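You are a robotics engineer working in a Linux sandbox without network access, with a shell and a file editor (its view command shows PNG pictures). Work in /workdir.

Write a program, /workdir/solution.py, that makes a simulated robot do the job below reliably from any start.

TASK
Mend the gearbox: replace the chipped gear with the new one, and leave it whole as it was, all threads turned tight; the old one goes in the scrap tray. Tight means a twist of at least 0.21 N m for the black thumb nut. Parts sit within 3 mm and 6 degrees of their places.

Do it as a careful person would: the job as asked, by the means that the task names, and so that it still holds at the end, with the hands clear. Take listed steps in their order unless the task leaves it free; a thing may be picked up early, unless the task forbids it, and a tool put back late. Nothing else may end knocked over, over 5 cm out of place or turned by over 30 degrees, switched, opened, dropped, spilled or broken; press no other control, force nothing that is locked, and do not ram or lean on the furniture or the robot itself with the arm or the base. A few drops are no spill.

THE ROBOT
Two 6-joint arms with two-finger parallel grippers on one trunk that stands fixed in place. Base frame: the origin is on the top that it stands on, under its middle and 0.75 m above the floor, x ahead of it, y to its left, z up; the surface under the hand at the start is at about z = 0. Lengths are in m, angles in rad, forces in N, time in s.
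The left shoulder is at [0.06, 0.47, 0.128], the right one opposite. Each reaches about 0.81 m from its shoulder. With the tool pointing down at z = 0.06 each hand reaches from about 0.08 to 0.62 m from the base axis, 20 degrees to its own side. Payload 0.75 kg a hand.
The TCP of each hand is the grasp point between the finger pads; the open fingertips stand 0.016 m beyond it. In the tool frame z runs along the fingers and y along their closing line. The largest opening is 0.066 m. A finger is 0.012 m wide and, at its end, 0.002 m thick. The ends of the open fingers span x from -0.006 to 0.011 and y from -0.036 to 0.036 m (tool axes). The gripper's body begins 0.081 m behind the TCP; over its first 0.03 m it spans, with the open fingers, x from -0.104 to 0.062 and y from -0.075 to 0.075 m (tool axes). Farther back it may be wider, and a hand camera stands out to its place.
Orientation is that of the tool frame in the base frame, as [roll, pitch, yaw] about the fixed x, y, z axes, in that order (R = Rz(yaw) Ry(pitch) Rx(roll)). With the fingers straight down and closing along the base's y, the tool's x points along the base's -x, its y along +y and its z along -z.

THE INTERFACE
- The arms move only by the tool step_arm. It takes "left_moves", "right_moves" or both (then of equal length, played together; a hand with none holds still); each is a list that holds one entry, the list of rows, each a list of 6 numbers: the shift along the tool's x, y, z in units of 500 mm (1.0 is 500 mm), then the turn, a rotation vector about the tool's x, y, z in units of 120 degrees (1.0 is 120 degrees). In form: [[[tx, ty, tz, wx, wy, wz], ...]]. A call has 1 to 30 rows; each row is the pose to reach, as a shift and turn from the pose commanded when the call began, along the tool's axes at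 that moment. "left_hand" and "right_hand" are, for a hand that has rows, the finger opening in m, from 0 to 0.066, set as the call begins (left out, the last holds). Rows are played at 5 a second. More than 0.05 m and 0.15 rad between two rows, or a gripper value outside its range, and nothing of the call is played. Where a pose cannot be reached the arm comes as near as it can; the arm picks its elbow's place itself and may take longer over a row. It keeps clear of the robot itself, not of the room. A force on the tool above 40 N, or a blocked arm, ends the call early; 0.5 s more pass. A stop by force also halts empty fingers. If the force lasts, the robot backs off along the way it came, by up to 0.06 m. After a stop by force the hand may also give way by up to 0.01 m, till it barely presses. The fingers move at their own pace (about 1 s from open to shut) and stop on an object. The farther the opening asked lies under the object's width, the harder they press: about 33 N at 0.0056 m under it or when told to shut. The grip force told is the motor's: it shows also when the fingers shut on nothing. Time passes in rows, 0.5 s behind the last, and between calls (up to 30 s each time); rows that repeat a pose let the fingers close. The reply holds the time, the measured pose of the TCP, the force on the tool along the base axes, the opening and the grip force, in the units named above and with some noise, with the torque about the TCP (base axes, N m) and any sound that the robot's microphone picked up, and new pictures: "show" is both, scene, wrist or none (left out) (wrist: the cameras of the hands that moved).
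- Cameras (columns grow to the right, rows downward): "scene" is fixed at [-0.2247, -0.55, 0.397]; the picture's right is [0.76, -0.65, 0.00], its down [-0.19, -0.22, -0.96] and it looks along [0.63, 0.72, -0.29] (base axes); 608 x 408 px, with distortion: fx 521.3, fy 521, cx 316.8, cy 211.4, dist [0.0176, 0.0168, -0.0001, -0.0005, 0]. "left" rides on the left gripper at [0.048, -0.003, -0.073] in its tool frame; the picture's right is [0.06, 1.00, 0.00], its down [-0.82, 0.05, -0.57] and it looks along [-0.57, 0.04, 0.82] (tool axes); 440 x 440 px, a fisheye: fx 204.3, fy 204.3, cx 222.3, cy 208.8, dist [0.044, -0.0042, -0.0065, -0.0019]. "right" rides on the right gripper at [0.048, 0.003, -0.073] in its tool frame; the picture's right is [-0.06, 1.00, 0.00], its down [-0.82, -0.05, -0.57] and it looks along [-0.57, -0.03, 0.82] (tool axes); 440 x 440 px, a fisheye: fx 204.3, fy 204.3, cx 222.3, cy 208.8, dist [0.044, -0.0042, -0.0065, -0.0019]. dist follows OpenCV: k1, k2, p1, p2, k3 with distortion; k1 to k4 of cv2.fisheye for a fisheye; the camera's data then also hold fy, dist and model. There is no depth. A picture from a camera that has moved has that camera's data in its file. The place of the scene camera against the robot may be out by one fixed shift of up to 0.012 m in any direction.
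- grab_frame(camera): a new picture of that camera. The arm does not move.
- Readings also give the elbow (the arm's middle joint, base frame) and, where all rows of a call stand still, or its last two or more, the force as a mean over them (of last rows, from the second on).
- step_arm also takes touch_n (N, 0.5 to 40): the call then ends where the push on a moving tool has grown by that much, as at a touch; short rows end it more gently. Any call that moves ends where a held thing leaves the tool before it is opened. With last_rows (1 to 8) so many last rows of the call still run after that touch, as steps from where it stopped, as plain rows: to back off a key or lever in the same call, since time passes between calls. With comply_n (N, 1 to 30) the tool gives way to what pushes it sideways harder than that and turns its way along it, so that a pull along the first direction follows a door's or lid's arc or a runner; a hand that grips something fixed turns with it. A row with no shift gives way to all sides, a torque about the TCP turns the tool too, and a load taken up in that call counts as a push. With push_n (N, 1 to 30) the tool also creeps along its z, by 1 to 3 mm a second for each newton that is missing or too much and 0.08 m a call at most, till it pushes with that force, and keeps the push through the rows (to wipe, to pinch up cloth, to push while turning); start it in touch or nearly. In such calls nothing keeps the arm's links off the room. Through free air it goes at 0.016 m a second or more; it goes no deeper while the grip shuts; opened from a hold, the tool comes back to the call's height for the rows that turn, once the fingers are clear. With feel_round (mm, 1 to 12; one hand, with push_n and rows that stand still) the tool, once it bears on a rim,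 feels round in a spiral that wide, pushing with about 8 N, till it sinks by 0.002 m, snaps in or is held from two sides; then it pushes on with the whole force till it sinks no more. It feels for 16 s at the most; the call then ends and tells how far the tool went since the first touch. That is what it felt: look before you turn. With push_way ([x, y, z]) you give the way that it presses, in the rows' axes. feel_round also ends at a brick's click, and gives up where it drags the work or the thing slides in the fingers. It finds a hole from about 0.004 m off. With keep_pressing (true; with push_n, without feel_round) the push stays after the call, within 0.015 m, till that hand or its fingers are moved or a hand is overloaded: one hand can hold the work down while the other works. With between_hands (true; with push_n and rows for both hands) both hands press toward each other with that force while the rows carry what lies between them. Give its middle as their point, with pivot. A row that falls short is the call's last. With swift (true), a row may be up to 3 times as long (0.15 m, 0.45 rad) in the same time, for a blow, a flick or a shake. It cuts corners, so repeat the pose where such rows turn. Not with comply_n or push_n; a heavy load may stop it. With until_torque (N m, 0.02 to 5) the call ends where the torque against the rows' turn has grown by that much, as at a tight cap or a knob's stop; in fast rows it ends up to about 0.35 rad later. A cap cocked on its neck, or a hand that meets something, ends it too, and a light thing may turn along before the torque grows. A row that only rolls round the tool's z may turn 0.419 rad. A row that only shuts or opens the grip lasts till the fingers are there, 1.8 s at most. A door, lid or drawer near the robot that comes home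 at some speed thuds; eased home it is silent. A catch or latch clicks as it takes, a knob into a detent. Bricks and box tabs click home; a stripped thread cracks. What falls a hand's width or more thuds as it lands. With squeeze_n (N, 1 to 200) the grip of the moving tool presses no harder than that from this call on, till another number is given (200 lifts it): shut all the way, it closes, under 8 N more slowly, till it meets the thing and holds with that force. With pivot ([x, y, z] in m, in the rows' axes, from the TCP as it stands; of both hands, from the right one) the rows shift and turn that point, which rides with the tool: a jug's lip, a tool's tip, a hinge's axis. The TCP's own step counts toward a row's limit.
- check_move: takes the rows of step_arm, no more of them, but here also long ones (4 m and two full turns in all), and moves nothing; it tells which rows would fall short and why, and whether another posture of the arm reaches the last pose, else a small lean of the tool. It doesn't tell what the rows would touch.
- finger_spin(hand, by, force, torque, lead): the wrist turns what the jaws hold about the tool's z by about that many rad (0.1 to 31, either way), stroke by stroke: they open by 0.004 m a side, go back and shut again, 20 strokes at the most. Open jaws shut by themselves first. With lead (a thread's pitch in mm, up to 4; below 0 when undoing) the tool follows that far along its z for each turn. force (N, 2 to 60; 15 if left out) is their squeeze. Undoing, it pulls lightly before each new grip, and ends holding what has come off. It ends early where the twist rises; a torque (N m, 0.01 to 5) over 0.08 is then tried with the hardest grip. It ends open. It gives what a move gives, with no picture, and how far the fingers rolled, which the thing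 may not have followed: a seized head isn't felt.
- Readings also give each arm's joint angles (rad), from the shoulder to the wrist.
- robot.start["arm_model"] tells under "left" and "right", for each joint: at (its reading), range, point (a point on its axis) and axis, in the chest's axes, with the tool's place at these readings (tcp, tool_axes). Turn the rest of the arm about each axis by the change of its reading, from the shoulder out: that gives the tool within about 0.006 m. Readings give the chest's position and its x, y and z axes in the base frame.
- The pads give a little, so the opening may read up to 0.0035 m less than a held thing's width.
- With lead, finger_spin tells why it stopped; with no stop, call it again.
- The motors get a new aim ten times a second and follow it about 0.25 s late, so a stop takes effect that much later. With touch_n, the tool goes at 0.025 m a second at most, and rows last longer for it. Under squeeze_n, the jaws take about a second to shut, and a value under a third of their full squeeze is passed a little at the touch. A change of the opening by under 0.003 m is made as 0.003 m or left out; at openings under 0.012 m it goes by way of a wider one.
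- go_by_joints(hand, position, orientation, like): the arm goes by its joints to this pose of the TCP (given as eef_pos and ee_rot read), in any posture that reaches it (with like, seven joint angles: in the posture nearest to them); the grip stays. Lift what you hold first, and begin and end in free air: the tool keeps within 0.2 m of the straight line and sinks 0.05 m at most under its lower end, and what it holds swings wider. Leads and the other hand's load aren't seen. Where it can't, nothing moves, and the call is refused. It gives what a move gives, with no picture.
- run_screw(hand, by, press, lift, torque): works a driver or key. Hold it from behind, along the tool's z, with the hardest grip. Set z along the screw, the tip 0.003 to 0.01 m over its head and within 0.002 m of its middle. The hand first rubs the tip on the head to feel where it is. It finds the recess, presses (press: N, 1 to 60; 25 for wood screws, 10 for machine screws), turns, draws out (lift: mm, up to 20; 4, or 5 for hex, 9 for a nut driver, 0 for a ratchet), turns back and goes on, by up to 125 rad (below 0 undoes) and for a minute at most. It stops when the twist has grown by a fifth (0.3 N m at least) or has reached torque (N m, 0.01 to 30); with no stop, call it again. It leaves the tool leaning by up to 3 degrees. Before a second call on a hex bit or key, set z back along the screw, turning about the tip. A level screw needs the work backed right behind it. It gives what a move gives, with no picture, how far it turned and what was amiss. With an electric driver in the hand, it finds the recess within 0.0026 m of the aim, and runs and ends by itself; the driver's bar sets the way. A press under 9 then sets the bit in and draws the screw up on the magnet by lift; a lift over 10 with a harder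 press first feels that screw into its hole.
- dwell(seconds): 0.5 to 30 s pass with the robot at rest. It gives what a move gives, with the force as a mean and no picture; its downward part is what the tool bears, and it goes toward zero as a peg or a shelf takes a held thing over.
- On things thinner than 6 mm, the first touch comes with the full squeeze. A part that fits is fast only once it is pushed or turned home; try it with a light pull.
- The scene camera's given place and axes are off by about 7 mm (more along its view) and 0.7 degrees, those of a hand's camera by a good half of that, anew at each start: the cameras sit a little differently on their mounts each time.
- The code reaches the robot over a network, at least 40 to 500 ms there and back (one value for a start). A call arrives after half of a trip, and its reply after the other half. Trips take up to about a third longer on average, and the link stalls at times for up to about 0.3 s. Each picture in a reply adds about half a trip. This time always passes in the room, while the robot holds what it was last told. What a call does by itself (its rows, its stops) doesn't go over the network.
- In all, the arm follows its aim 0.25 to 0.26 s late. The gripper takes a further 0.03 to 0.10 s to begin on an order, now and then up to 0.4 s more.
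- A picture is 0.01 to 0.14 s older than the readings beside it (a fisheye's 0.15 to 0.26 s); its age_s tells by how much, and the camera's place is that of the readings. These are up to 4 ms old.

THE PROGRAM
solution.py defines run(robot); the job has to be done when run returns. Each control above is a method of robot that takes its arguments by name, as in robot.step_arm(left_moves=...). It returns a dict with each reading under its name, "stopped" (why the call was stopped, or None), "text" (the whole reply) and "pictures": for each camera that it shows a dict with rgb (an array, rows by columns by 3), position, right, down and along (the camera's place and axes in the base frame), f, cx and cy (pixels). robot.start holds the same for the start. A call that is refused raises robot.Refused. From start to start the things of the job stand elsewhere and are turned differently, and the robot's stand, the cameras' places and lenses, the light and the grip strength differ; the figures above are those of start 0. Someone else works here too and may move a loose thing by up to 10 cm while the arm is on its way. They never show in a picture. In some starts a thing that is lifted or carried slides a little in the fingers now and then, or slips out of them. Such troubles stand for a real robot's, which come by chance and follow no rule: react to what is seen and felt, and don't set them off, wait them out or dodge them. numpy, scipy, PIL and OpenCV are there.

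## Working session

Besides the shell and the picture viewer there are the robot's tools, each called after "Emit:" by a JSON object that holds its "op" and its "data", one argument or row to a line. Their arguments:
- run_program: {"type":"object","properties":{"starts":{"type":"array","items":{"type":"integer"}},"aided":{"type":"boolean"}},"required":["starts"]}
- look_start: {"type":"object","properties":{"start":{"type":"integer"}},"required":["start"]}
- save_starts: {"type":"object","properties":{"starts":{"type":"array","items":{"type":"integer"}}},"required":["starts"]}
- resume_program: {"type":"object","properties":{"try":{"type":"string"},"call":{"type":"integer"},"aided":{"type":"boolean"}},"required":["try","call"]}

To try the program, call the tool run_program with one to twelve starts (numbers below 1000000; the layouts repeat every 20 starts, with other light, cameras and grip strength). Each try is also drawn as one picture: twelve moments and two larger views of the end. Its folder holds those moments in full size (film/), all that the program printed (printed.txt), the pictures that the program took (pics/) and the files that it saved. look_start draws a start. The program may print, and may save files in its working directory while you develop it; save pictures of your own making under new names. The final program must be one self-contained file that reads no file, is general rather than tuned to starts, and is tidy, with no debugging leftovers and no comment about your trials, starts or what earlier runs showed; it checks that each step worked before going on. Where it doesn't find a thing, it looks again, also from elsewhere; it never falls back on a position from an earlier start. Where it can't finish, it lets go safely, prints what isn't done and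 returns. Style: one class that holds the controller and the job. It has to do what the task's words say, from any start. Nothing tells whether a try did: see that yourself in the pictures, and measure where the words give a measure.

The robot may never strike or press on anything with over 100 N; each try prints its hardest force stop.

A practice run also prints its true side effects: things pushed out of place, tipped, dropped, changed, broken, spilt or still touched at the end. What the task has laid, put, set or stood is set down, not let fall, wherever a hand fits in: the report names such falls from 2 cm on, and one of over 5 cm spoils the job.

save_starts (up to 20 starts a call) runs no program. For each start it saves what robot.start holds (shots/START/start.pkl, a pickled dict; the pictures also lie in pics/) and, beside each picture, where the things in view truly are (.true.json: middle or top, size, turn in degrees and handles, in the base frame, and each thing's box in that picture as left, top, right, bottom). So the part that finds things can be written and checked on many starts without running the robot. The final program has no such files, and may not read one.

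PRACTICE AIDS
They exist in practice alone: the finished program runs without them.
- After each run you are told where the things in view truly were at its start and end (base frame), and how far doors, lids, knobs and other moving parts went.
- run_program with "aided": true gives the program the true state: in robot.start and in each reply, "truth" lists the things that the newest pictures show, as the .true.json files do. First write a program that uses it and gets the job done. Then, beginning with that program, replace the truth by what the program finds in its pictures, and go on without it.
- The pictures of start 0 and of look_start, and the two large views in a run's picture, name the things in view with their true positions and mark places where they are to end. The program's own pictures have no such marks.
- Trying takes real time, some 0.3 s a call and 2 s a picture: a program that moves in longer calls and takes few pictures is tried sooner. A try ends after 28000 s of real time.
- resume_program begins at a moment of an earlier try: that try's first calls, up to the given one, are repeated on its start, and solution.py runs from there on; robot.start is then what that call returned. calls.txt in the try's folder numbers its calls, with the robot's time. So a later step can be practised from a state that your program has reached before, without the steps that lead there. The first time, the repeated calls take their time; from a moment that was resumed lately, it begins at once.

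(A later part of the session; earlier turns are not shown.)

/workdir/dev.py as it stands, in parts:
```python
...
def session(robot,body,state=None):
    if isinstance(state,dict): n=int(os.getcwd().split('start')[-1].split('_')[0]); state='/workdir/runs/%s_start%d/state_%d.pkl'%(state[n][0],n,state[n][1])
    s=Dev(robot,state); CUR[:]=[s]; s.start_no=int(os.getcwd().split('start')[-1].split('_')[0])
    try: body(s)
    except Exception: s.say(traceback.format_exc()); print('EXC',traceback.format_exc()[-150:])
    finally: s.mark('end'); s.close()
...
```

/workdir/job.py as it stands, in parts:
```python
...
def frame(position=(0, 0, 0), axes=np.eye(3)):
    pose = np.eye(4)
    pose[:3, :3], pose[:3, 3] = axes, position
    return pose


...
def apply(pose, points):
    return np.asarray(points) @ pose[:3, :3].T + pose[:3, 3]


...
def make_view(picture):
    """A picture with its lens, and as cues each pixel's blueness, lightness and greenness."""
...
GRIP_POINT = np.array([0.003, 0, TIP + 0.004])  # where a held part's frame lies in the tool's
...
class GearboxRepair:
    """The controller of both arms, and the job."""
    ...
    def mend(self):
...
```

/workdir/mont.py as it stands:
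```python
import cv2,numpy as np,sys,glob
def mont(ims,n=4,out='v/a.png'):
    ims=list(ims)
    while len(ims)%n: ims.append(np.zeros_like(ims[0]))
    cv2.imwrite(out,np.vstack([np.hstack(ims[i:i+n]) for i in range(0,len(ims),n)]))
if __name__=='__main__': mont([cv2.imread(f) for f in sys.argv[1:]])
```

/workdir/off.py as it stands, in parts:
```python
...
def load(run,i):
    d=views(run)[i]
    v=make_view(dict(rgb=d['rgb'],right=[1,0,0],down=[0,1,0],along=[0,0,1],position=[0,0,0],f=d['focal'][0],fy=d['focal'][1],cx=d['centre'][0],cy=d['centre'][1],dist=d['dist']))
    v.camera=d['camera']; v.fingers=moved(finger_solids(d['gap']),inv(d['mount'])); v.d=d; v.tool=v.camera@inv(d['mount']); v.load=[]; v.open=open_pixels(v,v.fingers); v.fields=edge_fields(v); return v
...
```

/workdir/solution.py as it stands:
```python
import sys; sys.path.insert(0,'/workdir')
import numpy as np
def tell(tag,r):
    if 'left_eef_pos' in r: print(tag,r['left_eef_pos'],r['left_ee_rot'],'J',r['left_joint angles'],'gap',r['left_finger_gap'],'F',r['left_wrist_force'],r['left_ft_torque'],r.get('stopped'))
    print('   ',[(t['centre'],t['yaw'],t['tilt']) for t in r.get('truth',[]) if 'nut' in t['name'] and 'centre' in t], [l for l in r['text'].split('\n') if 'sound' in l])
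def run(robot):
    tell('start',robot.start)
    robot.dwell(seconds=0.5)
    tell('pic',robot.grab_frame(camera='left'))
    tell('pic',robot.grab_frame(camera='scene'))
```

```bash
cd /workdir && cp job.py solution.py; cat src/55*.py; cat src/10*.py | sed -n 60,141p
```

```text
    # ------------------------------------------------------------ looking and calibration

    def snap(self, arm):
        """A picture from the hand at rest."""
        self.call("dwell", seconds=0.5)
        view = make_view(self.robot.grab_frame(camera=arm.name)["pictures"][arm.name])
        view.fingers = moved(finger_solids(self.gap(arm)), inv(arm.mount))
        load = moved(arm.held.solids, inv(arm.mount) @ arm.grip) if arm.held else []
        view.load = [(low, high, UNSEEN) for low, high, _ in load]
        view.open = open_pixels(view, view.fingers)
        view.fields = edge_fields(view)
        view.camera = self.tool(arm) @ arm.mount
        return view

    def gearbox(self):
        fitted = [moved(part.solids, part.seat) for part in self.parts if part.fitted]
        return sum(fitted, fixed_solids())

    def track_gearbox(self, view, camera, reaches):
        solids = self.gearbox()
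        return track(view, camera,
                     lambda pose: edge_sites(view, pose, solids, moved(view.load, pose)), reaches)

    def look(self, arm, reaches=(5, 3, 2.5)):
        """A picture, which also updates the arm's calibration and the chart of the table."""
        view = self.snap(arm)
        fit = self.track_gearbox(view, view.camera, reaches)
        if fit.share > 0.75 and fit.count > 150:
            self.add_sighting(arm, fit)
            view.camera = self.tool(arm) @ arm.mount
        blueness, greenness, steepness = from_above(view, 0.004, self.gearbox())
        wooden, weight = looks_wooden(blueness, greenness), steepness ** 4
        self.bare += (wooden - self.bare) * weight / (self.seen + weight + 1e-9)
        self.seen = np.minimum(self.seen + weight, 0.8)
        return view

    def look_from(self, arm, goal, *reaches):
        self.travel(arm, goal, 0.015, opening=None if arm.held else OPEN)
        return self.look(arm, *reaches)

    @staticmethod
    def add_sighting(arm, fit):
        lever = np.eye(6)
        lever[:3, 3:] = np.cross(np.eye(3), fit.camera[:3, 3]).T
        spread = 0.5 * lever @ inv(fit.information) @ lever.T
        spread += np.diag(np.square([0.0002] * 3 + [0.0008] * 3))
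        arm.sightings.append((arm.q, fit.camera, inv(spread)))
        del arm.sightings[12:-30]
        arm.errors = fit_errors(arm)

    def find_mount(self, arm):
        """Finds where the camera sits on the hand from the fingers against the table."""
        fits = []
        for x, y in ((0.28, 0.35), (0.2, 0.45), (0.24, 0.25), (0.32, 0.45)):
            self.travel(arm, downward([x, arm.side * y, 0.2], -arm.side * 1.2), opening=OPEN)
            view, gap = self.snap(arm), self.gap(arm)
            fits += [track(view, frame(shift) @ arm.mount, lambda at: finger_sites(view, at, gap),
                           (20, 10, 5, 2.5, 2.5), hold=[0.02] * 3 + [0.008] * 3)
                     for shift in product((-0.007, 0, 0.007), repeat=3)]
            best = max(fits, key=lambda fit: fit.share)
            if best.share > 0.95:
                break
        if best.share < 0.8:
            raise RuntimeError(f"the {arm.name} camera does not show its fingers")
        arm.mount = best.camera

    def find_gearbox(self, arm):
        for x, y, yaw in ((0.28, 0.12, -1.57), (0.27, 0.02, -1), (0.3, 0.3, 0), (0.2, 0, -1.57)):
            self.travel(arm, downward([x, arm.side * y, 0.22], arm.side * yaw), 0.015)
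            view = self.snap(arm)
            base = find_base(view)
            fit = max((self.track_gearbox(view, inv(base @ level([0, 0, 0], flip)) @ view.camera,
                                          (14, 10, 8, 5, 3, 2.5)) for flip in (0, np.pi)),
                      key=lambda option: option.share)
            if fit.share > 0.8 and fit.count > 200:
                seen = fit.camera @ inv(view.camera)
                stand = level([0, 0, 0], yaw_of(seen))
                arm.stand = frame((fit.camera - stand @ view.camera)[:3, 3] * [1, 1, 0]) @ stand
                self.add_sighting(arm, fit)
                return
        raise RuntimeError("the gearbox is not to be seen")

    def calibrate(self, arm):
        """Learns the arm's errors by viewing the gearbox from many sides."""
        self.find_mount(arm)
        self.find_gearbox(arm)
        for x, y, yaw in ((0, 0.1, -2.3), (-0.05, 0.03, -1.3), (0.01, 0, -1.57), (-0.02, 0, -0.6),
                          (0, 0.1, 0), (0, 0, 0.8), (0, 0, 1.5), (-0.02, -0.05, 0)):
            reaches = (20, 14) * (len(arm.sightings) < 3) + (8, 5, 3, 2.5)
            self.look_from(arm, downward([x, y * arm.side, 0.165], yaw * arm.side), reaches)
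        if len(arm.sightings) < 5:
            raise RuntimeError(f"the {arm.name} arm could not be calibrated")

    def survey(self, arm, yaw=np.pi / 2):
        """Pictures of the arm's side of the table."""
        views = []
        for x, y in ((0.17, 0.12), (0.36, 0.12), (0.37, 0.27), (0.22, 0.27), (0.37, 0.43)):
            goal = arm.stand @ downward([x, arm.side * y, 0.18], -arm.side * yaw)
            goal[0, 3] = min(goal[0, 3], 0.07)
            views.append(self.look_from(arm, goal))
        return views


def wrap(angle, period=2 * np.pi):
    return (angle + period / 2) % period - period / 2


def apply(pose, points):
    return np.asarray(points) @ pose[:3, :3].T + pose[:3, 3]


def difference(goal, pose):
    return np.r_[goal[:3, 3] - pose[:3, 3], rotvec(goal[:3, :3] @ pose[:3, :3].T)]


def unit(vectors):
    return vectors / (norm(vectors, axis=-1, keepdims=True) + 1e-12)


# ---------------------------------------------------------------- arm kinematics

JOINTS = [0, 1, 3, 4, 5, 6]
DEAD_BAND = np.array([2.5, 16, 6, 0.7, 2.5, 3]) * 1e-3
# Expected size of an arm's errors: joint zeros, sag, and a small twist of each link.
ERROR_SIZE = np.r_[0.06, [0.025] * 5, [0.015] * 6,
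                   0.03, 0.03, 0.001, [0.004] * 3, ([0.0008] * 3 + [0.005] * 3) * 5]


def chain(arm, q, errors=None):
    """Tool pose, joint Jacobian and link frames: as read, or in the room with the errors."""
    pose, links = np.eye(4), []
    if errors is not None:
        q = q + errors[:6] + errors[6:12] * chain(arm, q)[1][2]
        pose = arm.stand
    for j in range(6):
        pose = pose @ frame(arm.points[j])
        if errors is not None:
            pose = pose @ twist(errors[12 + 6 * j:18 + 6 * j])
        links.append(pose)
        turn = rot(arm.axes[j] * (q[j] - arm.zero[j]))
        pose = pose @ frame(-turn @ arm.points[j], turn)
    pose, links = pose @ arm.tool, np.array(links)
    axes = np.einsum("jab,jb->ja", links[:, :3, :3], arm.axes)
    return pose, np.vstack([np.cross(axes, pose[:3, 3] - links[:, :3, 3]).T, axes.T]), links


def joints_for(arm, goal, q, errors=None):
    """Joint angles near q, within their limits, that come closest to the goal."""
    for _ in range(25):
        pose, jacobian, _ = chain(arm, q, errors)
        for _ in range(2):
            step = np.linalg.solve(jacobian.T @ jacobian + 1e-6 * np.eye(6),
                                   jacobian.T @ difference(goal, pose))
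            jacobian[:, np.where(step < 0, q <= arm.limits[0], q >= arm.limits[1])] = 0
        q = np.clip(q + step / max(1, 2 * np.abs(step).max()), *arm.limits)
        if norm(step) < 1e-4:
            break
    return q


def fit_errors(arm):
    """The arm's errors that best explain where its camera was seen to be."""
    errors = arm.errors
    for _ in range(2):
        matrix, vector = np.diag(ERROR_SIZE ** -2), -errors / ERROR_SIZE ** 2
        for q, camera, weight in arm.sightings:
            tool, jacobian, links = chain(arm, q, errors)
            expected = tool @ arm.mount
            joints = jacobian.copy()
            joints[:3] += np.cross(jacobian[3:].T, expected[:3, 3] - tool[:3, 3]).T
            slopes = [joints, joints * jacobian[2]]
            for link in links:
                axes = link[:3, :3]
                lever = np.cross(axes.T, expected[:3, 3] - link[:3, 3]).T
                slopes.append(np.block([[axes, lever], [np.zeros((3, 3)), axes]]))
            slopes = np.hstack(slopes)
            miss = difference(camera, expected)
            weight = weight / (1 + (miss @ weight @ miss / 60 if len(arm.sightings) > 10 else 0))
            matrix = matrix + slopes.T @ weight @ slopes
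            vector = vector + slopes.T @ weight @ miss
        errors = errors + np.linalg.solve(matrix, vector)
    return errors
```

```bash
cd /workdir && sed -n 1,215p src/20*.py; sed -n 1,125p src/30*.py
```

```text
# ---------------------------------------------------------------- pictures and solids

WOOD, BLUE, GREY, STEEL, BLACK, UNSEEN = range(6)
TINT = np.array([-0.7, 0.5, -0.15, -0.1, -0.1, 0.0])
LIGHTNESS = np.array([1.0, 0.6, 1.0, 1.0, -0.3, 0.0])
EDGE_INSET = np.array([0.0, 0.47, 0.4, 0.0, -0.06, 0.0])


def make_view(picture):
    """A picture with its lens, and as cues each pixel's blueness, lightness and greenness."""
    rgb = picture["rgb"].astype(np.float32)
    smooth = cv2.GaussianBlur(rgb, (0, 0), 0.7) + 12
    red, green, blue = cv2.split(np.log(smooth))
    axes = Rotation.from_matrix(np.c_[picture["right"], picture["down"], picture["along"]])
    return Record(rgb=rgb, read=frame(picture["position"], axes.as_matrix()),
                  cues=np.dstack([blue - red, np.log(smooth.mean(2)), green - (red + blue) / 2]),
                  focal=np.array([picture["f"], picture["fy"]]), dist=picture["dist"],
                  centre=np.array([picture["cx"], picture["cy"]]))


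def stretch(view, angle):
    k, a = view.dist, np.minimum(angle * angle, 1.9)
    return 1 + a * (k[0] + a * (k[1] + a * (k[2] + a * k[3])))


def project(view, points):
    """Fisheye pixels of points in the camera's frame."""
    radius = np.hypot(points[..., 0], points[..., 1]) + 1e-12
    angle = np.arctan2(radius, points[..., 2])
    scale = angle * stretch(view, angle) / radius
    return view.centre + view.focal * points[..., :2] * scale[..., None]


def in_picture(view, pixels):
    size = np.array(view.rgb.shape[1::-1])
    inside = ((pixels > 4) & (pixels < size - 5)).all(-1)
    return inside & (norm((pixels - view.centre) / view.focal, axis=-1) < 1.05)


def sample(image, pixels):
    return cv2.remap(image, pixels.astype(np.float32), None, cv2.INTER_LINEAR)


def ring(radius, count=32):
    angles = np.arange(count) * 2 * np.pi / count
    return radius * np.c_[np.cos(angles), np.sin(angles)]


def oblong(x, y):
    return np.array([[x, y], [-x, y], [-x, -y], [x, -y]])


def bevelled(corners, cut):
    before, after = (unit(np.roll(corners, s, 0) - corners) * cut for s in (1, -1))
    return np.stack([corners + before, corners + after], 1).reshape(-1, 2)


def prism(corners, bottom, top, kind):
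    count = len(corners)
    return np.c_[corners, np.full(count, bottom)], np.c_[corners, np.full(count, top)], kind


def moved(solids, pose):
    return [(apply(pose, low), apply(pose, high), kind) for low, high, kind in solids]


def faces(solid):
    """Outward normals and offsets of a convex prism's sides, bottom and top."""
    low, high, _ = solid
    k = len(low) // 3
    caps = [np.cross(rim[k] - rim[0], rim[2 * k] - rim[0]) for rim in (low, high)]
    normals = unit(np.vstack([np.cross(np.roll(low, -1, 0) - low, high - low)] + caps))
    anchors = np.vstack([low, low[0], high[0]])
    normals *= np.sign(((anchors - (low + high).mean(0) / 2) * normals).sum(1))[:, None]
    return normals, (normals * anchors).sum(1)


def first_hit(solids, eye, rays):
    """Index of the solid that each ray from the eye meets first, or -1."""
    depth, which = np.full(len(rays), np.inf), np.full(len(rays), -1)
    for index, solid in enumerate(solids):
        corners = np.vstack(solid[:2]) - eye
        middle = corners.mean(0)
        size = ((corners - middle) ** 2).sum(1).max()
        near = np.flatnonzero(middle @ middle - (rays @ middle) ** 2 < size)
        normals, offsets = faces(solid)
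        slope = rays[near] @ normals.T
        reach = (offsets - normals @ eye) / np.where(slope == 0, 1e-12, slope)
        enter = np.where(slope < 0, reach, 0).max(1)
        hit = (enter < np.where(slope >= 0, reach, np.inf).min(1)) & (enter < depth[near])
        depth[near[hit]], which[near[hit]] = enter[hit], index
    return which


def contour(solid, eye, spacing=0.012):
    """Points on a solid's outline (of steel: of its top), with tangents and outward ways."""
    low, high, kind = solid
    normals, offsets = faces(solid)
    facing = normals @ eye > offsets
    side = facing[:-2]
    top, bottom, upright = side != facing[-1], side != facing[-2], side != np.roll(side, 1)
    middle = (low + high).mean(0) / 2
    if kind == STEEL:
        top, bottom, upright, middle = side | True, side & False, side & False, high.mean(0)
    begins = np.vstack([high[top], low[bottom], low[upright]])
    ends = np.vstack([np.roll(high, -1, 0)[top], np.roll(low, -1, 0)[bottom], high[upright]])
    spans = norm(unit(begins - eye) - unit(ends - eye), axis=1) + 1e-9
    marks = np.arange(spacing / 2, spans.sum(), spacing)
    edge = np.searchsorted(np.cumsum(spans), marks)
    along = (ends - begins)[edge]
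    points = ends[edge] - along * ((np.cumsum(spans)[edge] - marks) / spans[edge])[:, None]
    outward = unit(np.cross(along, points - eye))
    return points, unit(along), outward * np.sign(((points - middle) * outward).sum(1))[:, None]


def pixel_normals(view, camera, points, tangents, outward):
    pixels, along, out = (project(view, apply(inv(camera), points + 1e-4 * way))
                          for way in (0, tangents, outward))
    normals = unit((along - pixels)[:, ::-1] * [1, -1])
    return pixels, normals * np.sign((normals * (out - pixels)).sum(1))[:, None]


def edge_sites(view, camera, solids, others=()):
    """Where the solids' outlines should show, and which change of tint or light marks them."""
    eye = camera[:3, 3]
    owners = [i for i, solid in enumerate(solids) if solid[2] != UNSEEN]
    outlines = [contour(solids[i], eye) for i in owners]
    points, tangents, outward = (np.vstack(column) for column in zip(*outlines))
    owner = np.repeat(owners, [len(outline[0]) for outline in outlines])
    scene = list(solids) + list(others) + moved(view.fingers, camera)
    rays = np.vstack([unit(points - eye) + outward * k for k in (-0.01, -0.001, 0.001, 0.01)])
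    hits = first_hit(scene, eye, unit(rays)).reshape(4, -1)
    deep, inner, outer, far = np.array([solid[2] for solid in scene] + [WOOD])[hits]
    pixels, normals = pixel_normals(view, camera, points, tangents, outward)
    dark = (inner == BLACK) | (outer == BLACK)
    change = np.c_[TINT[outer] - TINT[inner], dark * (LIGHTNESS[outer] - LIGHTNESS[inner])]
    good = ((hits[1] == owner) & (deep == inner) & (far == outer) & (outer != UNSEEN)
            & in_picture(view, pixels) & (norm(change, axis=1) > 0.3))
    return points[good], pixels[good], normals[good], unit(change[good]), EDGE_INSET[inner[good]]


def find_edges(view, pixels, normals, change, reach):
    """How far along each normal the expected change lies, and whether it is there at all."""
    steps = np.arange(-reach - 1.5, reach + 1.51, 0.5)
    cues = sample(view.cues, pixels[:, None] + normals[:, None] * steps[:, None])
    profile = (cues[..., :2] * change[:, None]).sum(2)
    rise, steps = profile[:, 6:] - profile[:, :-6], steps[3:-3]
    best = (np.minimum(rise, 0.5 + 0.1 * rise) * (1 - 0.4 * (steps / reach) ** 2)).argmax(1)
    shift, found = steps[best], rise[np.arange(len(best)), best] > 0.12
    if reach > 3:
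        return shift, found
    steps = np.arange(-2.5, 2.51, 0.25)
    rgb = sample(view.rgb, pixels[:, None] + normals[:, None] * (shift[:, None] + steps)[..., None])
    sign = np.sign(change)
    profile = np.where(sign[:, 1:] != 0, rgb.mean(2) * sign[:, 1:],
                       (rgb[..., 2] - rgb[..., 0]) * sign[:, :1])
    rise = np.diff(profile, axis=1)
    rise = np.maximum(rise - 0.3 * rise.max(1, keepdims=True), 0) + 1e-9
    return shift + rise @ (steps[1:] - 0.125) / rise.sum(1), found


def track(view, camera, sites, reaches, hold=None):
    """Fits the camera's pose in a thing's frame to the edges that sites(camera) expects.

    hold gives the standard deviations with which the thing keeps its first pose, in its own axes.
    """
    first = camera
    stiffness = np.diag(np.full(6, 1e-6) if hold is None else 0.5 / np.square(hold))
    damping = np.diag([1e5] * 3 + [10.0] * 3)
    for reach in reaches:
        points, pixels, normals, change, inset = sites(camera)
        count = len(points)
        if count < 20:
            return Record(camera=first, share=0.0, count=count)
        shift, found = find_edges(view, pixels, normals, change, reach)
        seen = (pixels + normals * (shift + inset)[:, None])[found]
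        points, normals = points[found], normals[found]
        for round_ in range(8):
            local = apply(inv(camera), points)
            pixels = project(view, local)
            miss = ((seen - pixels) * normals).sum(1)
            slopes = np.stack([((project(view, local + 1e-6 * way) - pixels) * normals).sum(1) * 1e6
                               for way in camera[:3, :3]], 1)
            slopes = np.c_[slopes, np.cross(points, slopes)]
            scale = max(0.5, 0.5 * reach * 0.75 ** round_)
            weights = (1 + (miss / scale) ** 2) ** (-1 if round_ < 4 or reach < 3 else -2)
            information = slopes.T @ (slopes * weights[:, None])
            strayed = difference(first @ inv(camera), np.eye(4))
            step = np.linalg.solve(information + stiffness + damping,
                                   slopes.T @ (weights * miss) - stiffness @ strayed)
            camera = inv(twist(step)) @ camera
    return Record(camera=camera, share=(np.abs(miss) < 1).sum() / count, count=count,
                  information=information, points=points, miss=miss)


# ---------------------------------------------------------------- the hand

TIP = 0.016
WRIST = [0, 0, -0.2]


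def hand_discs(gap):
    """Sections of fingertips, knuckles, rail, camera, motor and wrist: x, y, z and radius."""
    sides = np.array([[0.003, gap / 2 + 0.002, TIP, 0.008], [0, gap / 2 + 0.02, -0.02, 0.02],
                      [0, 0.05, -0.07, 0.03], [0, 0.05, -0.11, 0.03]])
    middle = [[0.045, 0, -0.07, 0.02], [-0.05, 0, -0.085, 0.028], [-0.085, 0, -0.085, 0.028],
              [-0.08, 0, -0.115, 0.028], [*WRIST, 0.055]]
    return np.vstack([sides, sides * [1, -1, 1, 1], middle])


def finger_solids(gap):
    """Hulls of the fingers in the tool's frame, a little oversize."""
    solids = []
    for side in (-1, 1):
        def section(x0, x1, inner, outer, z):
# ---------------------------------------------------------------- the gearbox

SHAFT_Y, STUD_Y = 0.022, 0.092
SHAFT_TOP, STUD_TOP = 0.113, 0.123
GEAR_HEIGHT = 0.0128
LAYER = [0.0362 + 0.0131 * k for k in range(5)]
PLATE_Z, NUT_Z = 0.101, 0.111
THREAD_PITCH, THREAD_LENGTH = 0.00125, 0.0075
LEAST_SCORE = 0.45  # how well plain edges have to match; teeth score less
BASE = (0.065, 0.1347)
HOUSING = np.array([[46.4, 50], [20.5, 109.7], [-20.5, 109.7], [-46.4, 50],
                    [-50.2, -54.7], [-20.3, -109.7], [20.3, -109.7], [50.2, -54.7]]) / 1000


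def pins(bottom, margin=0.0):
    """The posts, studs and shafts from a height upward."""
    sizes = ((STUD_Y, 0.0105, PLATE_Z), (STUD_Y, 0.0045, STUD_TOP), (SHAFT_Y, 0.0075, SHAFT_TOP))
    return [prism(ring(radius + margin, 12) + [0, side * y], bottom, top, UNSEEN)
            for side in (-1, 1) for y, radius, top in sizes if top > bottom]


def fixed_solids():
    """What stays in place: base, housing, bolts, pins and the three lowest gears."""
    solids = [prism(oblong(*BASE), 0.0009, 0.0104, BLUE),
              prism(bevelled(HOUSING, 0.003), 0.0104, 0.0316, GREY)]
    solids += [prism(ring(0.0073, 12) + at, 0.0104, 0.0152, GREY) for at in oblong(0.05, 0.12)]
    for y, radius, top in ((-SHAFT_Y, 0.031, LAYER[1]), (SHAFT_Y, 0.022, LAYER[2])):
        solids.append(prism(ring(radius, 16) + [0, y], 0.0316, top, UNSEEN))
    return solids + pins(0.0316)


def circle_marks(radius, z, count, y=0.0):
    """Marks are points on a part's upper edges, each followed by its edge's direction."""
    outward = np.c_[ring(1, count), np.zeros(count)]
    return np.c_[radius * outward + [0, y, z], np.cross([0, 0, 1], outward)]


def line_marks(begin, end, z, count):
    points = np.linspace([*begin, z], [*end, z], count)
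    return np.c_[points, np.tile(unit(points[-1] - points[0]), (count, 1))]


def make_part(name, sort, y, z, radius, height, solids, marks):
    """A loose part; its frame lies in the middle of its underside.

    It has under_marks if it matters which way is up; at its side_tilts it can lie on its side.
    """
    return Record(name=name, sort=sort, seat=frame([0, y, z]), pose=frame([0, y, z]), fitted=True,
                  radius=radius, height=height, solids=solids, teeth=0, least_score=LEAST_SCORE,
                  marks=np.vstack(marks), far_marks=np.vstack(marks), under_marks=None,
                  side_tilts=[] if sort == "plate" else [np.pi / 2],
                  pin_top=STUD_TOP if z >= PLATE_Z else SHAFT_TOP)


def make_gear(name, teeth, side, layer, hub=False):
    """A gear of module 2 mm, with a tooth on its x axis."""
    pitch = 0.001 * teeth
    solids = [prism(ring(pitch + 0.002), 0, GEAR_HEIGHT, UNSEEN)]
    tooth = np.vstack([line_marks([pitch - 0.0013, 0.00105 * s], [pitch + 0.0003, 0.00055 * s],
                                  GEAR_HEIGHT, 2) for s in (-1, 1)]
                      + [circle_marks(pitch - 0.0025, GEAR_HEIGHT, 2 * teeth)[1]])
    rim = [(tooth.reshape(-1, 3) @ rot([0, 0, 2 * np.pi * k / teeth])).reshape(-1, 6)
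           for k in range(teeth)]
    middle = [circle_marks(0.0082, 0.025 if hub else GEAR_HEIGHT, 48)]
    if hub:
        solids.append(prism(ring(0.0135), GEAR_HEIGHT, 0.025, UNSEEN))
        middle.append(circle_marks(0.0133, 0.025, 36))
    gear = make_part(name, "gear", side * SHAFT_Y, LAYER[layer], pitch + 0.002, GEAR_HEIGHT,
                     solids, rim + middle)
    gear.teeth, gear.least_score = teeth, 0.36
    gear.far_marks = np.vstack([circle_marks(pitch - 0.0028, GEAR_HEIGHT, 56)] + middle)
    if hub:
        gear.under_marks = np.vstack(rim + middle[:1]) * [1, 1, 0, 1, 1, 0]
        gear.side_tilts.append(2.38)
    return gear


def make_nut(name, side):
    solids = [prism(ring(0.0136), 0.0064, 0.0144, BLACK), prism(ring(0.008), 0, 0.0064, UNSEEN)]
    marks = [circle_marks(0.01315, 0.0144, 48), circle_marks(0.0041, 0.0144, 24)]
    nut = make_part(name, "nut", side * STUD_Y, NUT_Z, 0.0137, 0.0144, solids, marks)
    nut.under_marks = np.vstack([circle_marks(0.0134, 0.0064, 48), circle_marks(0.0082, 0, 48),
                                 circle_marks(0.0043, 0, 16)])
    return nut


def make_plate():
    solids = [prism(bevelled(oblong(x, y), 0.004), 0, 0.01, STEEL)
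              for x, y in ((0.0232, 0.0452), (0.0151, 0.1079))]
    edges = np.array([[[23, 2], [23, 41]], [[15, 48], [15, 104]], [[2, 108], [11, 108]]]) / 1000
    marks = [line_marks(*(edge * signs), 0.01, count)
             for signs in oblong(1, 1) for edge, count in zip(edges, (8, 10, 5))]
    marks += [circle_marks(radius, 0.01, count, side * y) for side in (-1, 1)
              for radius, count, y in ((0.0078, 28, SHAFT_Y), (0.0045, 14, STUD_Y))]
    return make_part("end plate", "plate", 0, PLATE_Z, 0.0233, 0.01, solids, marks)


def make_collar():
    return make_part("bronze collar", "collar", -SHAFT_Y, LAYER[4], 0.013, 0.012,
                     [prism(ring(0.013), 0, 0.012, UNSEEN)],
                     [circle_marks(0.0124, 0.012, 40), circle_marks(0.008, 0.012, 32)])


def make_parts():
    """The parts in the order in which they come off, the chipped gear last."""
    chipped = make_gear("chipped gear", 25, -1, 1)
    chipped.least_score = 0.26
    return [make_nut("left thumb nut", 1), make_nut("right thumb nut", -1),
            make_plate(), make_collar(),
            make_gear("hub gear", 25, 1, 3, hub=True),
            make_gear("nineteen-tooth gear", 19, -1, 3),
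            make_gear("left twenty-two-tooth gear", 22, 1, 2),
            make_gear("right twenty-two-tooth gear", 22, -1, 2), chipped]


def with_marks(part, marks):
    return Record(**{**vars(part), "marks": marks, "far_marks": marks})


def over_pin(part, within=0.006):
    return part.pose is not None and norm((part.pose - part.seat)[:2, 3]) < within


def is_fallen(pose):
    return pose[2, 2] < np.cos(np.pi / 4)
```

```bash
cd /workdir && cmp solution.py job.py && cmp job.py job_v8.py && cat off.py && cat runs/035_start818/pics/703_left.json && ls shots | tr '\n' ' '; sed -n 125,260p src/30*.py
```

```text
"""offline helpers"""
from dev import *
from mont import mont
_c={}
def views(run):
    if run not in _c: _c[run]=pickle.load(open(sorted(glob.glob('/workdir/runs/'+run+('' if 'start' in run else '*')))[0]+'/views.pkl','rb'))
    return _c[run]
def load(run,i):
    d=views(run)[i]
    v=make_view(dict(rgb=d['rgb'],right=[1,0,0],down=[0,1,0],along=[0,0,1],position=[0,0,0],f=d['focal'][0],fy=d['focal'][1],cx=d['centre'][0],cy=d['centre'][1],dist=d['dist']))
    v.camera=d['camera']; v.fingers=moved(finger_solids(d['gap']),inv(d['mount'])); v.d=d; v.tool=v.camera@inv(d['mount']); v.load=[]; v.open=open_pixels(v,v.fingers); v.fields=edge_fields(v); return v
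def rect(v,pose,half=.032,n=384):
    g=(np.arange(n)-(n-1)/2)*2*half/n; P=np.dstack([*np.meshgrid(g,-g),np.zeros((n,n))])
    im=cv2.remap(v.rgb,project(v,apply(inv(v.camera)@pose,P)).astype(np.float32),None,cv2.INTER_CUBIC)
    return (255*np.clip(im/255,0,1)**.6).astype(np.uint8)[...,::-1].copy()
def truth(v,name,near=None,g=None):
    nm='black thumb nut' if 'nut' in name else name.replace('left ','').replace('right ',''); g=v.d.get('g') if g is None else g
    c=[t for t in v.d['truth'] or [] if t['name']==nm and 'centre' in t]
    if not c: return None
    t=dict(min(c,key=lambda t:0 if near is None else norm(np.array(t['centre'])-g-near))); t['c']=np.array(t['centre'])-g; return t
def over(v,part,pose,size=256,half=None,text=''):
    px=mark_pixels(v,part.marks,pose[None])[0][0]; c=(px.max(0)+px.min(0))/2; half=half or max(np.ptp(px,axis=0))*.7; k=size/2/half
    im=cv2.warpAffine(v.rgb,np.array([[k,0,size/2-k*c[0]],[0,k,size/2-k*c[1]]]),(size,size),flags=cv2.INTER_CUBIC); im=(255*np.clip(im/255,0,1)**.7).astype(np.uint8)[...,::-1].copy()
    for p in (px-c)*k+size/2: cv2.circle(im,tuple(int(x) for x in p*8),7,(0,255,0),-1,cv2.LINE_AA,3)
    cv2.putText(im,text,(2,12),0,.42,(255,0,255)); return im
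{"position": [0.3202, 0.1739, 0.2301], "right": [-0.906, 0.4234, 0.0048], "down": [0.3608, 0.7661, 0.5318], "along": [0.2215, 0.4835, -0.8469], "f": 204.3, "cx": 222.3, "cy": 208.8, "fy": 204.3, "dist": [0.044, -0.0042, -0.0065, -0.0019], "model": "fisheye", "age_s": 0.178}0 1 10 11 12 13 14 15 16 17 18 19 2 3 4 5 6 7 8 803 805 808 9     return pose[2, 2] < np.cos(np.pi / 4)


def is_upside_down(pose):
    return pose[2, 2] < -np.cos(np.pi / 6)


def underside(part, pose):
    return min(np.vstack(solid[:2])[:, 2].min() for solid in moved(part.solids, pose))


def footprint(part):
    """Discs (x, y, z, radius) that cover the part's underside, in its own frame."""
    spots = np.linspace(-0.092, 0.092, 9) if part.sort == "plate" else [0]
    return np.array([[0, y, 0, part.radius] for y in spots])


def cells_under(part, margin):
    return np.any([disc(apply(part.pose, centre), radius + margin)
                   for *centre, radius in footprint(part)], axis=0)


# ---------------------------------------------------------------- finding loose parts
# The shiny parts turn from white to black in the hand's shadow, so they are matched by the
# direction of their edges alone, as a complex number with twice the edge's angle.

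# Spreads of a pose: shifts along x, y, z and turns about x, y.
LYING = [0.004, 0.004, 0.0008, 0.005, 0.005]
LYING_ASKEW = [0.004, 0.004, 0.004, 0.11, 0.11]
SEATED = [0.0008, 0.0008, 0.0008, 0.01, 0.01]
COCKED = [0.002, 0.002, 0.003, 0.13, 0.13]
HELD = [0.0015, 0.0006, 0.0007, 0.012, 0.015]
HELD_ASKEW = [0.005, 0.001, 0.004, 0.03, 0.2]


def edge_fields(view):
    """The picture's edge directions, once blurred and once sharp."""
    logs = np.log(cv2.GaussianBlur(view.rgb, (0, 0), 0.6) + 12)
    logs += 1.5 * (logs - logs.mean(2, keepdims=True))
    dx, dy = (cv2.Scharr(logs, -1, 1 - k, k) / 32 for k in (0, 1))
    energy = (dx * dx + dy * dy).sum(2)
    scale = view.open / (energy + cv2.GaussianBlur(energy, (0, 0), 1.5) + 0.006)
    sharp = np.dstack([(dy * dy - dx * dx).sum(2), (-2 * dx * dy).sum(2)]) * 1.5 * scale[..., None]
    return cv2.GaussianBlur(sharp, (0, 0), 1.8), sharp


def mark_pixels(view, marks, poses):
    """Pixels and doubled directions of the marks for each of many poses."""
    poses = (inv(view.camera) @ poses).astype(np.float32)
    points = np.vstack([marks[:, :3], marks[:, :3] + 5e-4 * marks[:, 3:]]).astype(np.float32)
    pixels = project(view, points @ poses[:, :3, :3].transpose(0, 2, 1) + poses[:, None, :3, 3])
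    pixels, ahead = np.split(pixels, 2, axis=1)
    x, y = np.moveaxis(unit(ahead - pixels), -1, 0)
    return pixels, np.dstack([x * x - y * y, 2 * x * y])


def edge_scores(view, field, marks, poses):
    scores = np.zeros(len(poses))
    for first in range(0, len(poses), 2000):
        pixels, directions = mark_pixels(view, marks, poses[first:first + 2000])
        scores[first:first + 2000] = (sample(field, pixels) * directions).sum(2).mean(1)
    return scores


def varied(part, pose, steps, axes=np.eye(3)):
    """The pose shifted, and turned about the part's top, by each step along the given axes."""
    top = apply(pose, [0, 0, part.height])
    turns = Rotation.from_rotvec(steps[:, 3:] @ axes.T).as_matrix()
    moves = np.tile(np.eye(4), (len(steps), 1, 1))
    moves[:, :3, :3], moves[:, :3, 3] = turns, top - turns @ top + steps[:, :3] @ axes.T
    return moves @ pose


def climb(view, part, guess, spread, axes, random):
    """Narrows a cloud of poses down on the best one, first in the blurred field."""
    mean, scatter = np.zeros(6), np.diag(spread)
    far = norm((view.camera - guess)[:3, 3]) > 0.19
    for field, marks in zip(view.fields, (part.far_marks if far else part.marks, part.marks)):
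        for _ in range(8):
            steps = mean + random.normal(size=(300, len(scatter))) @ scatter
            steps = steps.clip(-2.2 * spread, 2.2 * spread)
            scores = edge_scores(view, field, marks, varied(part, guess, steps, axes))
            best = steps[np.argsort(0.004 * ((steps / spread) ** 2).sum(1) - scores)[:30]]
            mean, scatter = best.mean(0), (best - mean) / np.sqrt(30)
        scatter = np.diag(np.minimum(spread, [0.0007] * 3 + [0.04, 0.04, 0.03]))
    pose = varied(part, guess, mean[None], axes)
    shown = sample(view.open, mark_pixels(view, part.marks, pose)[0]).mean()
    score = edge_scores(view, field, part.marks, pose)[0]
    return Record(pose=pose[0], score=score / max(shown, 0.6))


def match(view, part, guess, spread, axes=np.eye(3)):
    """The part's pose within about twice the spread of the guess, and its score."""
    random, pitch = np.random.default_rng(0), 2 * np.pi / part.teeth if part.teeth else 0
    spread = np.r_[spread, 0.03 if part.sort == "plate" else pitch / 4 + 1e-6]
    return max((climb(view, part, guess @ level([0, 0, 0], share * pitch), spread, axes, random)
                for share in (0, 0.25, 0.5, -0.25)), key=lambda found: found.score)


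def likelier(part, plain, askew):
    """A pose askew must score clearly better, above all for a small part."""
    return askew if askew.score > plain.score + (0.06 if part.radius < 0.015 else 0.025) else plain


def match_lying(view, part, guess, floor):
    """The same for a part that lies loose; its rim has to show, since the bores look alike."""
    flat = level([*guess[:2, 3], floor], yaw_of(guess))
    found = likelier(part, match(view, part, flat, LYING), match(view, part, guess, LYING_ASKEW))
    rim = edge_scores(view, view.fields[1], part.marks[:len(part.marks) // 2], found.pose[None])
    return Record(pose=found.pose, score=min(found.score, 2.2 * rim[0]))


def match_on_pin(view, part, guess, spread=SEATED):
    """The same for a part on the gearbox, without the edges that pins or the hand's load hide."""
    eye = view.camera[:3, 3]
    screens = pins(guess[2, 3] + part.height + 0.001, 0.002) + moved(view.load, view.camera)
    shown = first_hit(screens, eye, unit(apply(guess, part.marks[:, :3]) - eye)) < 0
    if shown.mean() < 0.2:
        return Record(pose=guess, score=0.0)
    return match(view, with_marks(part, part.marks[shown]), guess, spread)


def match_caught(view, part, guess):
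    """The same for a part that may have caught anywhere on its pin, straight or cocked."""
    straight = match_on_pin(view, part, level([*part.seat[:2, 3], guess[2, 3]], yaw_of(guess)))
    return likelier(part, straight, match_on_pin(view, part, guess, COCKED))


def match_on_side(view, part, spot):
    """The pose near a spot in which the part, lying on its side, best stands out from the wood."""
    cells = spot + np.dstack(np.meshgrid(*[np.arange(-36, 37) * part.radius / 16] * 2))
    points, eye = np.insert(cells, 2, part.radius, axis=2), view.camera[:3, 3]
    rgb = sample(view.rgb, project(view, apply(inv(view.camera), points)))
    blueness, greenness, steepness = from_above(view, part.radius, cells=cells)
    odd = ~looks_wooden(blueness, greenness) | (rgb.mean(2) + 6 < np.median(rgb.mean(2)) / 2)
    brush = cv2.getStructuringElement(cv2.MORPH_ELLIPSE, (13, 13))
```

Emit:
{"op": "save_starts", "data": {
  "starts": [818,814]
}}

```text
shots/818: start.pkl, pics/000_scene.true.json, pics/000_right.true.json, pics/000_left.true.json
shots/814: start.pkl, pics/000_scene.true.json, pics/000_right.true.json, pics/000_left.true.json
```

```bash
cd /workdir && cat > a36.py <<'E'
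from off import *
import json
st=pickle.load(open('shots/818/start.pkl','rb'))
class R: start=st
s=GearboxRepair(R); arm=s.arms['left']
def pic(n):
    d=json.load(open(f'runs/035_start818/pics/{n}_left.json')); d['rgb']=cv2.imread(f'runs/035_start818/pics/{n}_left.png')[...,::-1]; return d
for n in (636,703):
    v=make_view(pic(n)); t=v.read@inv(arm.mount)
    print(n,t[:3,3]*1e3,Rotation.from_matrix(t[:3,:3]).as_euler('xyz')*1e3,'grip pt',apply(t,GRIP_POINT)*1e3)
for p,r in (([0.3365, 0.2048, 0.1395],[-3.131, 0.05, -2.082]),([0.335, 0.2057, 0.1414],[3.131, 0.132, 0.448])):
    t=frame(p,Rotation.from_euler('xyz',r).as_matrix()); print('grip pt',apply(t,GRIP_POINT)*1e3)
E
python3 a36.py
cat > solution.py <<'E'
import sys; sys.path.insert(0,'/workdir')
from dev import *
def run(robot): session(robot,lambda s:s.mend())
E
```

```text
636 [340.4  30.4 156.3] [-3140.    -41.7 -2341.6] grip pt [337.8  27.6 136.5]
703 [338.6 213.4 154.5] [ 3140.3   -52.2 -2068. ] grip pt [336.7 209.9 134.7]
grip pt [335.7 203.  119.4]
grip pt [335.4 205.7 121.2]
```

Emit:
{"op": "run_program", "data": {
  "starts": [818,814],
  "aided": true
}}

```text
start 818: the program ran to its end; ended at 2176 s after 1184 calls; force stops 0; side effects: none; picture: runs/039_start818/film.png
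truly, at the start (base frame, m): twenty-eight-tooth gear middle [0.34, 0.098, 0.043], turned 96.0 degrees; sixteen-tooth gear middle [0.34, 0.142, 0.043], turned -90.0 degrees; new gear middle [0.442, 0.258, 0.007], turned -33.0 degrees; nineteen-tooth gear middle [0.34, 0.142, 0.056], turned -90.0 degrees; twenty-two-tooth gear middle [0.34, 0.098, 0.069], turned 98.0 degrees; twenty-two-tooth gear middle [0.34, 0.142, 0.069], turned -90.0 degrees; nineteen-tooth gear middle [0.34, 0.098, 0.082], turned 99.0 degrees; hub gear middle [0.34, 0.142, 0.088], turned -90.0 degrees; end plate middle [0.34, 0.12, 0.106], turned -90.0 degrees; black thumb nut middle [0.34, 0.212, 0.118], turned -90.0 degrees; black thumb nut middle [0.34, 0.028, 0.118], turned -90.0 degrees; chipped gear middle [0.34, 0.098, 0.056], turned 97.0 degrees; scrap tray top [0.464, -0.149, 0.004], turned -78.0 degrees; scrap tray middle [0.464, -0.149, 0.016], turned -78.0 degrees; leaflet middle [0.61, 0.192, 0.133], turned -87.0 degrees; packing card middle [0.41, 0.38, 0.003], turned -87.0 degrees
truly, at the end (base frame, m): twenty-eight-tooth gear middle [0.34, 0.098, 0.043], turned 96.0 degrees; sixteen-tooth gear middle [0.34, 0.142, 0.043], turned -90.0 degrees; new gear middle [0.34, 0.098, 0.056], turned -177.0 degrees; nineteen-tooth gear middle [0.34, 0.142, 0.056], turned -90.0 degrees; twenty-two-tooth gear middle [0.34, 0.098, 0.069], turned 98.0 degrees; twenty-two-tooth gear middle [0.34, 0.142, 0.069], turned -107.0 degrees; nineteen-tooth gear middle [0.34, 0.098, 0.082], turned 118.0 degrees; hub gear middle [0.34, 0.142, 0.088], turned -90.0 degrees; end plate middle [0.34, 0.119, 0.106], turned -90.0 degrees; black thumb nut middle [0.34, 0.212, 0.118], turned 90.0 degrees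; black thumb nut middle [0.34, 0.028, 0.118], turned -28.0 degrees; chipped gear middle [0.464, -0.149, 0.011], turned 45.0 degrees; scrap tray top [0.464, -0.149, 0.004], turned -78.0 degrees; packing card middle [0.41, 0.38, 0.003], turned -87.0 degrees; scrap tray middle [0.464, -0.149, 0.016], turned -78.0 degrees
Trying again: the left thumb nut has slid in the fingers.
Trying again: the left thumb nut does not get tight.
The gearbox is mended.

start 814: the program ran to its end; ended at 1629 s after 856 calls; force stops 0; side effects: none; picture: runs/039_start814/film.png
truly, at the start (base frame, m): twenty-eight-tooth gear middle [0.34, 0.048, 0.043], turned 96.0 degrees; sixteen-tooth gear middle [0.34, 0.092, 0.043], turned -90.0 degrees; new gear middle [0.233, 0.379, 0.013], turned -129.0 degrees; nineteen-tooth gear middle [0.34, 0.092, 0.056], turned -90.0 degrees; twenty-two-tooth gear middle [0.34, 0.048, 0.069], turned 98.0 degrees; twenty-two-tooth gear middle [0.34, 0.092, 0.069], turned -90.0 degrees; nineteen-tooth gear middle [0.34, 0.048, 0.082], turned 99.0 degrees; hub gear middle [0.34, 0.092, 0.088], turned -90.0 degrees; bronze collar middle [0.34, 0.048, 0.095], turned -90.0 degrees; end plate middle [0.34, 0.07, 0.106], turned -90.0 degrees; black thumb nut middle [0.34, 0.162, 0.118], turned -90.0 degrees; black thumb nut middle [0.34, -0.022, 0.118], turned -90.0 degrees; chipped gear middle [0.34, 0.048, 0.056], turned 97.0 degrees; scrap tray top [0.313, -0.198, 0.004], turned -117.0 degrees; leaflet middle [0.597, 0.153, 0.133], turned -93.0 degrees; scrap tray middle [0.313, -0.198, 0.016], turned -117.0 degrees
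truly, at the end (base frame, m): twenty-eight-tooth gear middle [0.34, 0.048, 0.043], turned 96.0 degrees; sixteen-tooth gear middle [0.34, 0.092, 0.043], turned -90.0 degrees; new gear middle [0.34, 0.048, 0.056], turned 142.0 degrees; nineteen-tooth gear middle [0.34, 0.092, 0.056], turned -93.0 degrees; twenty-two-tooth gear middle [0.34, 0.048, 0.069], turned 98.0 degrees; twenty-two-tooth gear middle [0.34, 0.092, 0.069], turned -90.0 degrees; nineteen-tooth gear middle [0.34, 0.048, 0.082], turned 100.0 degrees; hub gear middle [0.34, 0.092, 0.088], turned -104.0 degrees; bronze collar middle [0.34, 0.048, 0.095], turned -44.0 degrees; end plate middle [0.34, 0.07, 0.106], turned -90.0 degrees; black thumb nut middle [0.34, 0.162, 0.118], turned -27.0 degrees; black thumb nut middle [0.34, -0.022, 0.118], turned -114.0 degrees; packing card middle [0.294, 0.378, 0.003], turned -60.0 degrees; scrap tray middle [0.316, -0.194, 0.016], turned -117.0 degrees
Trying again: the bronze collar has slid in the fingers.
The gearbox is mended.
```

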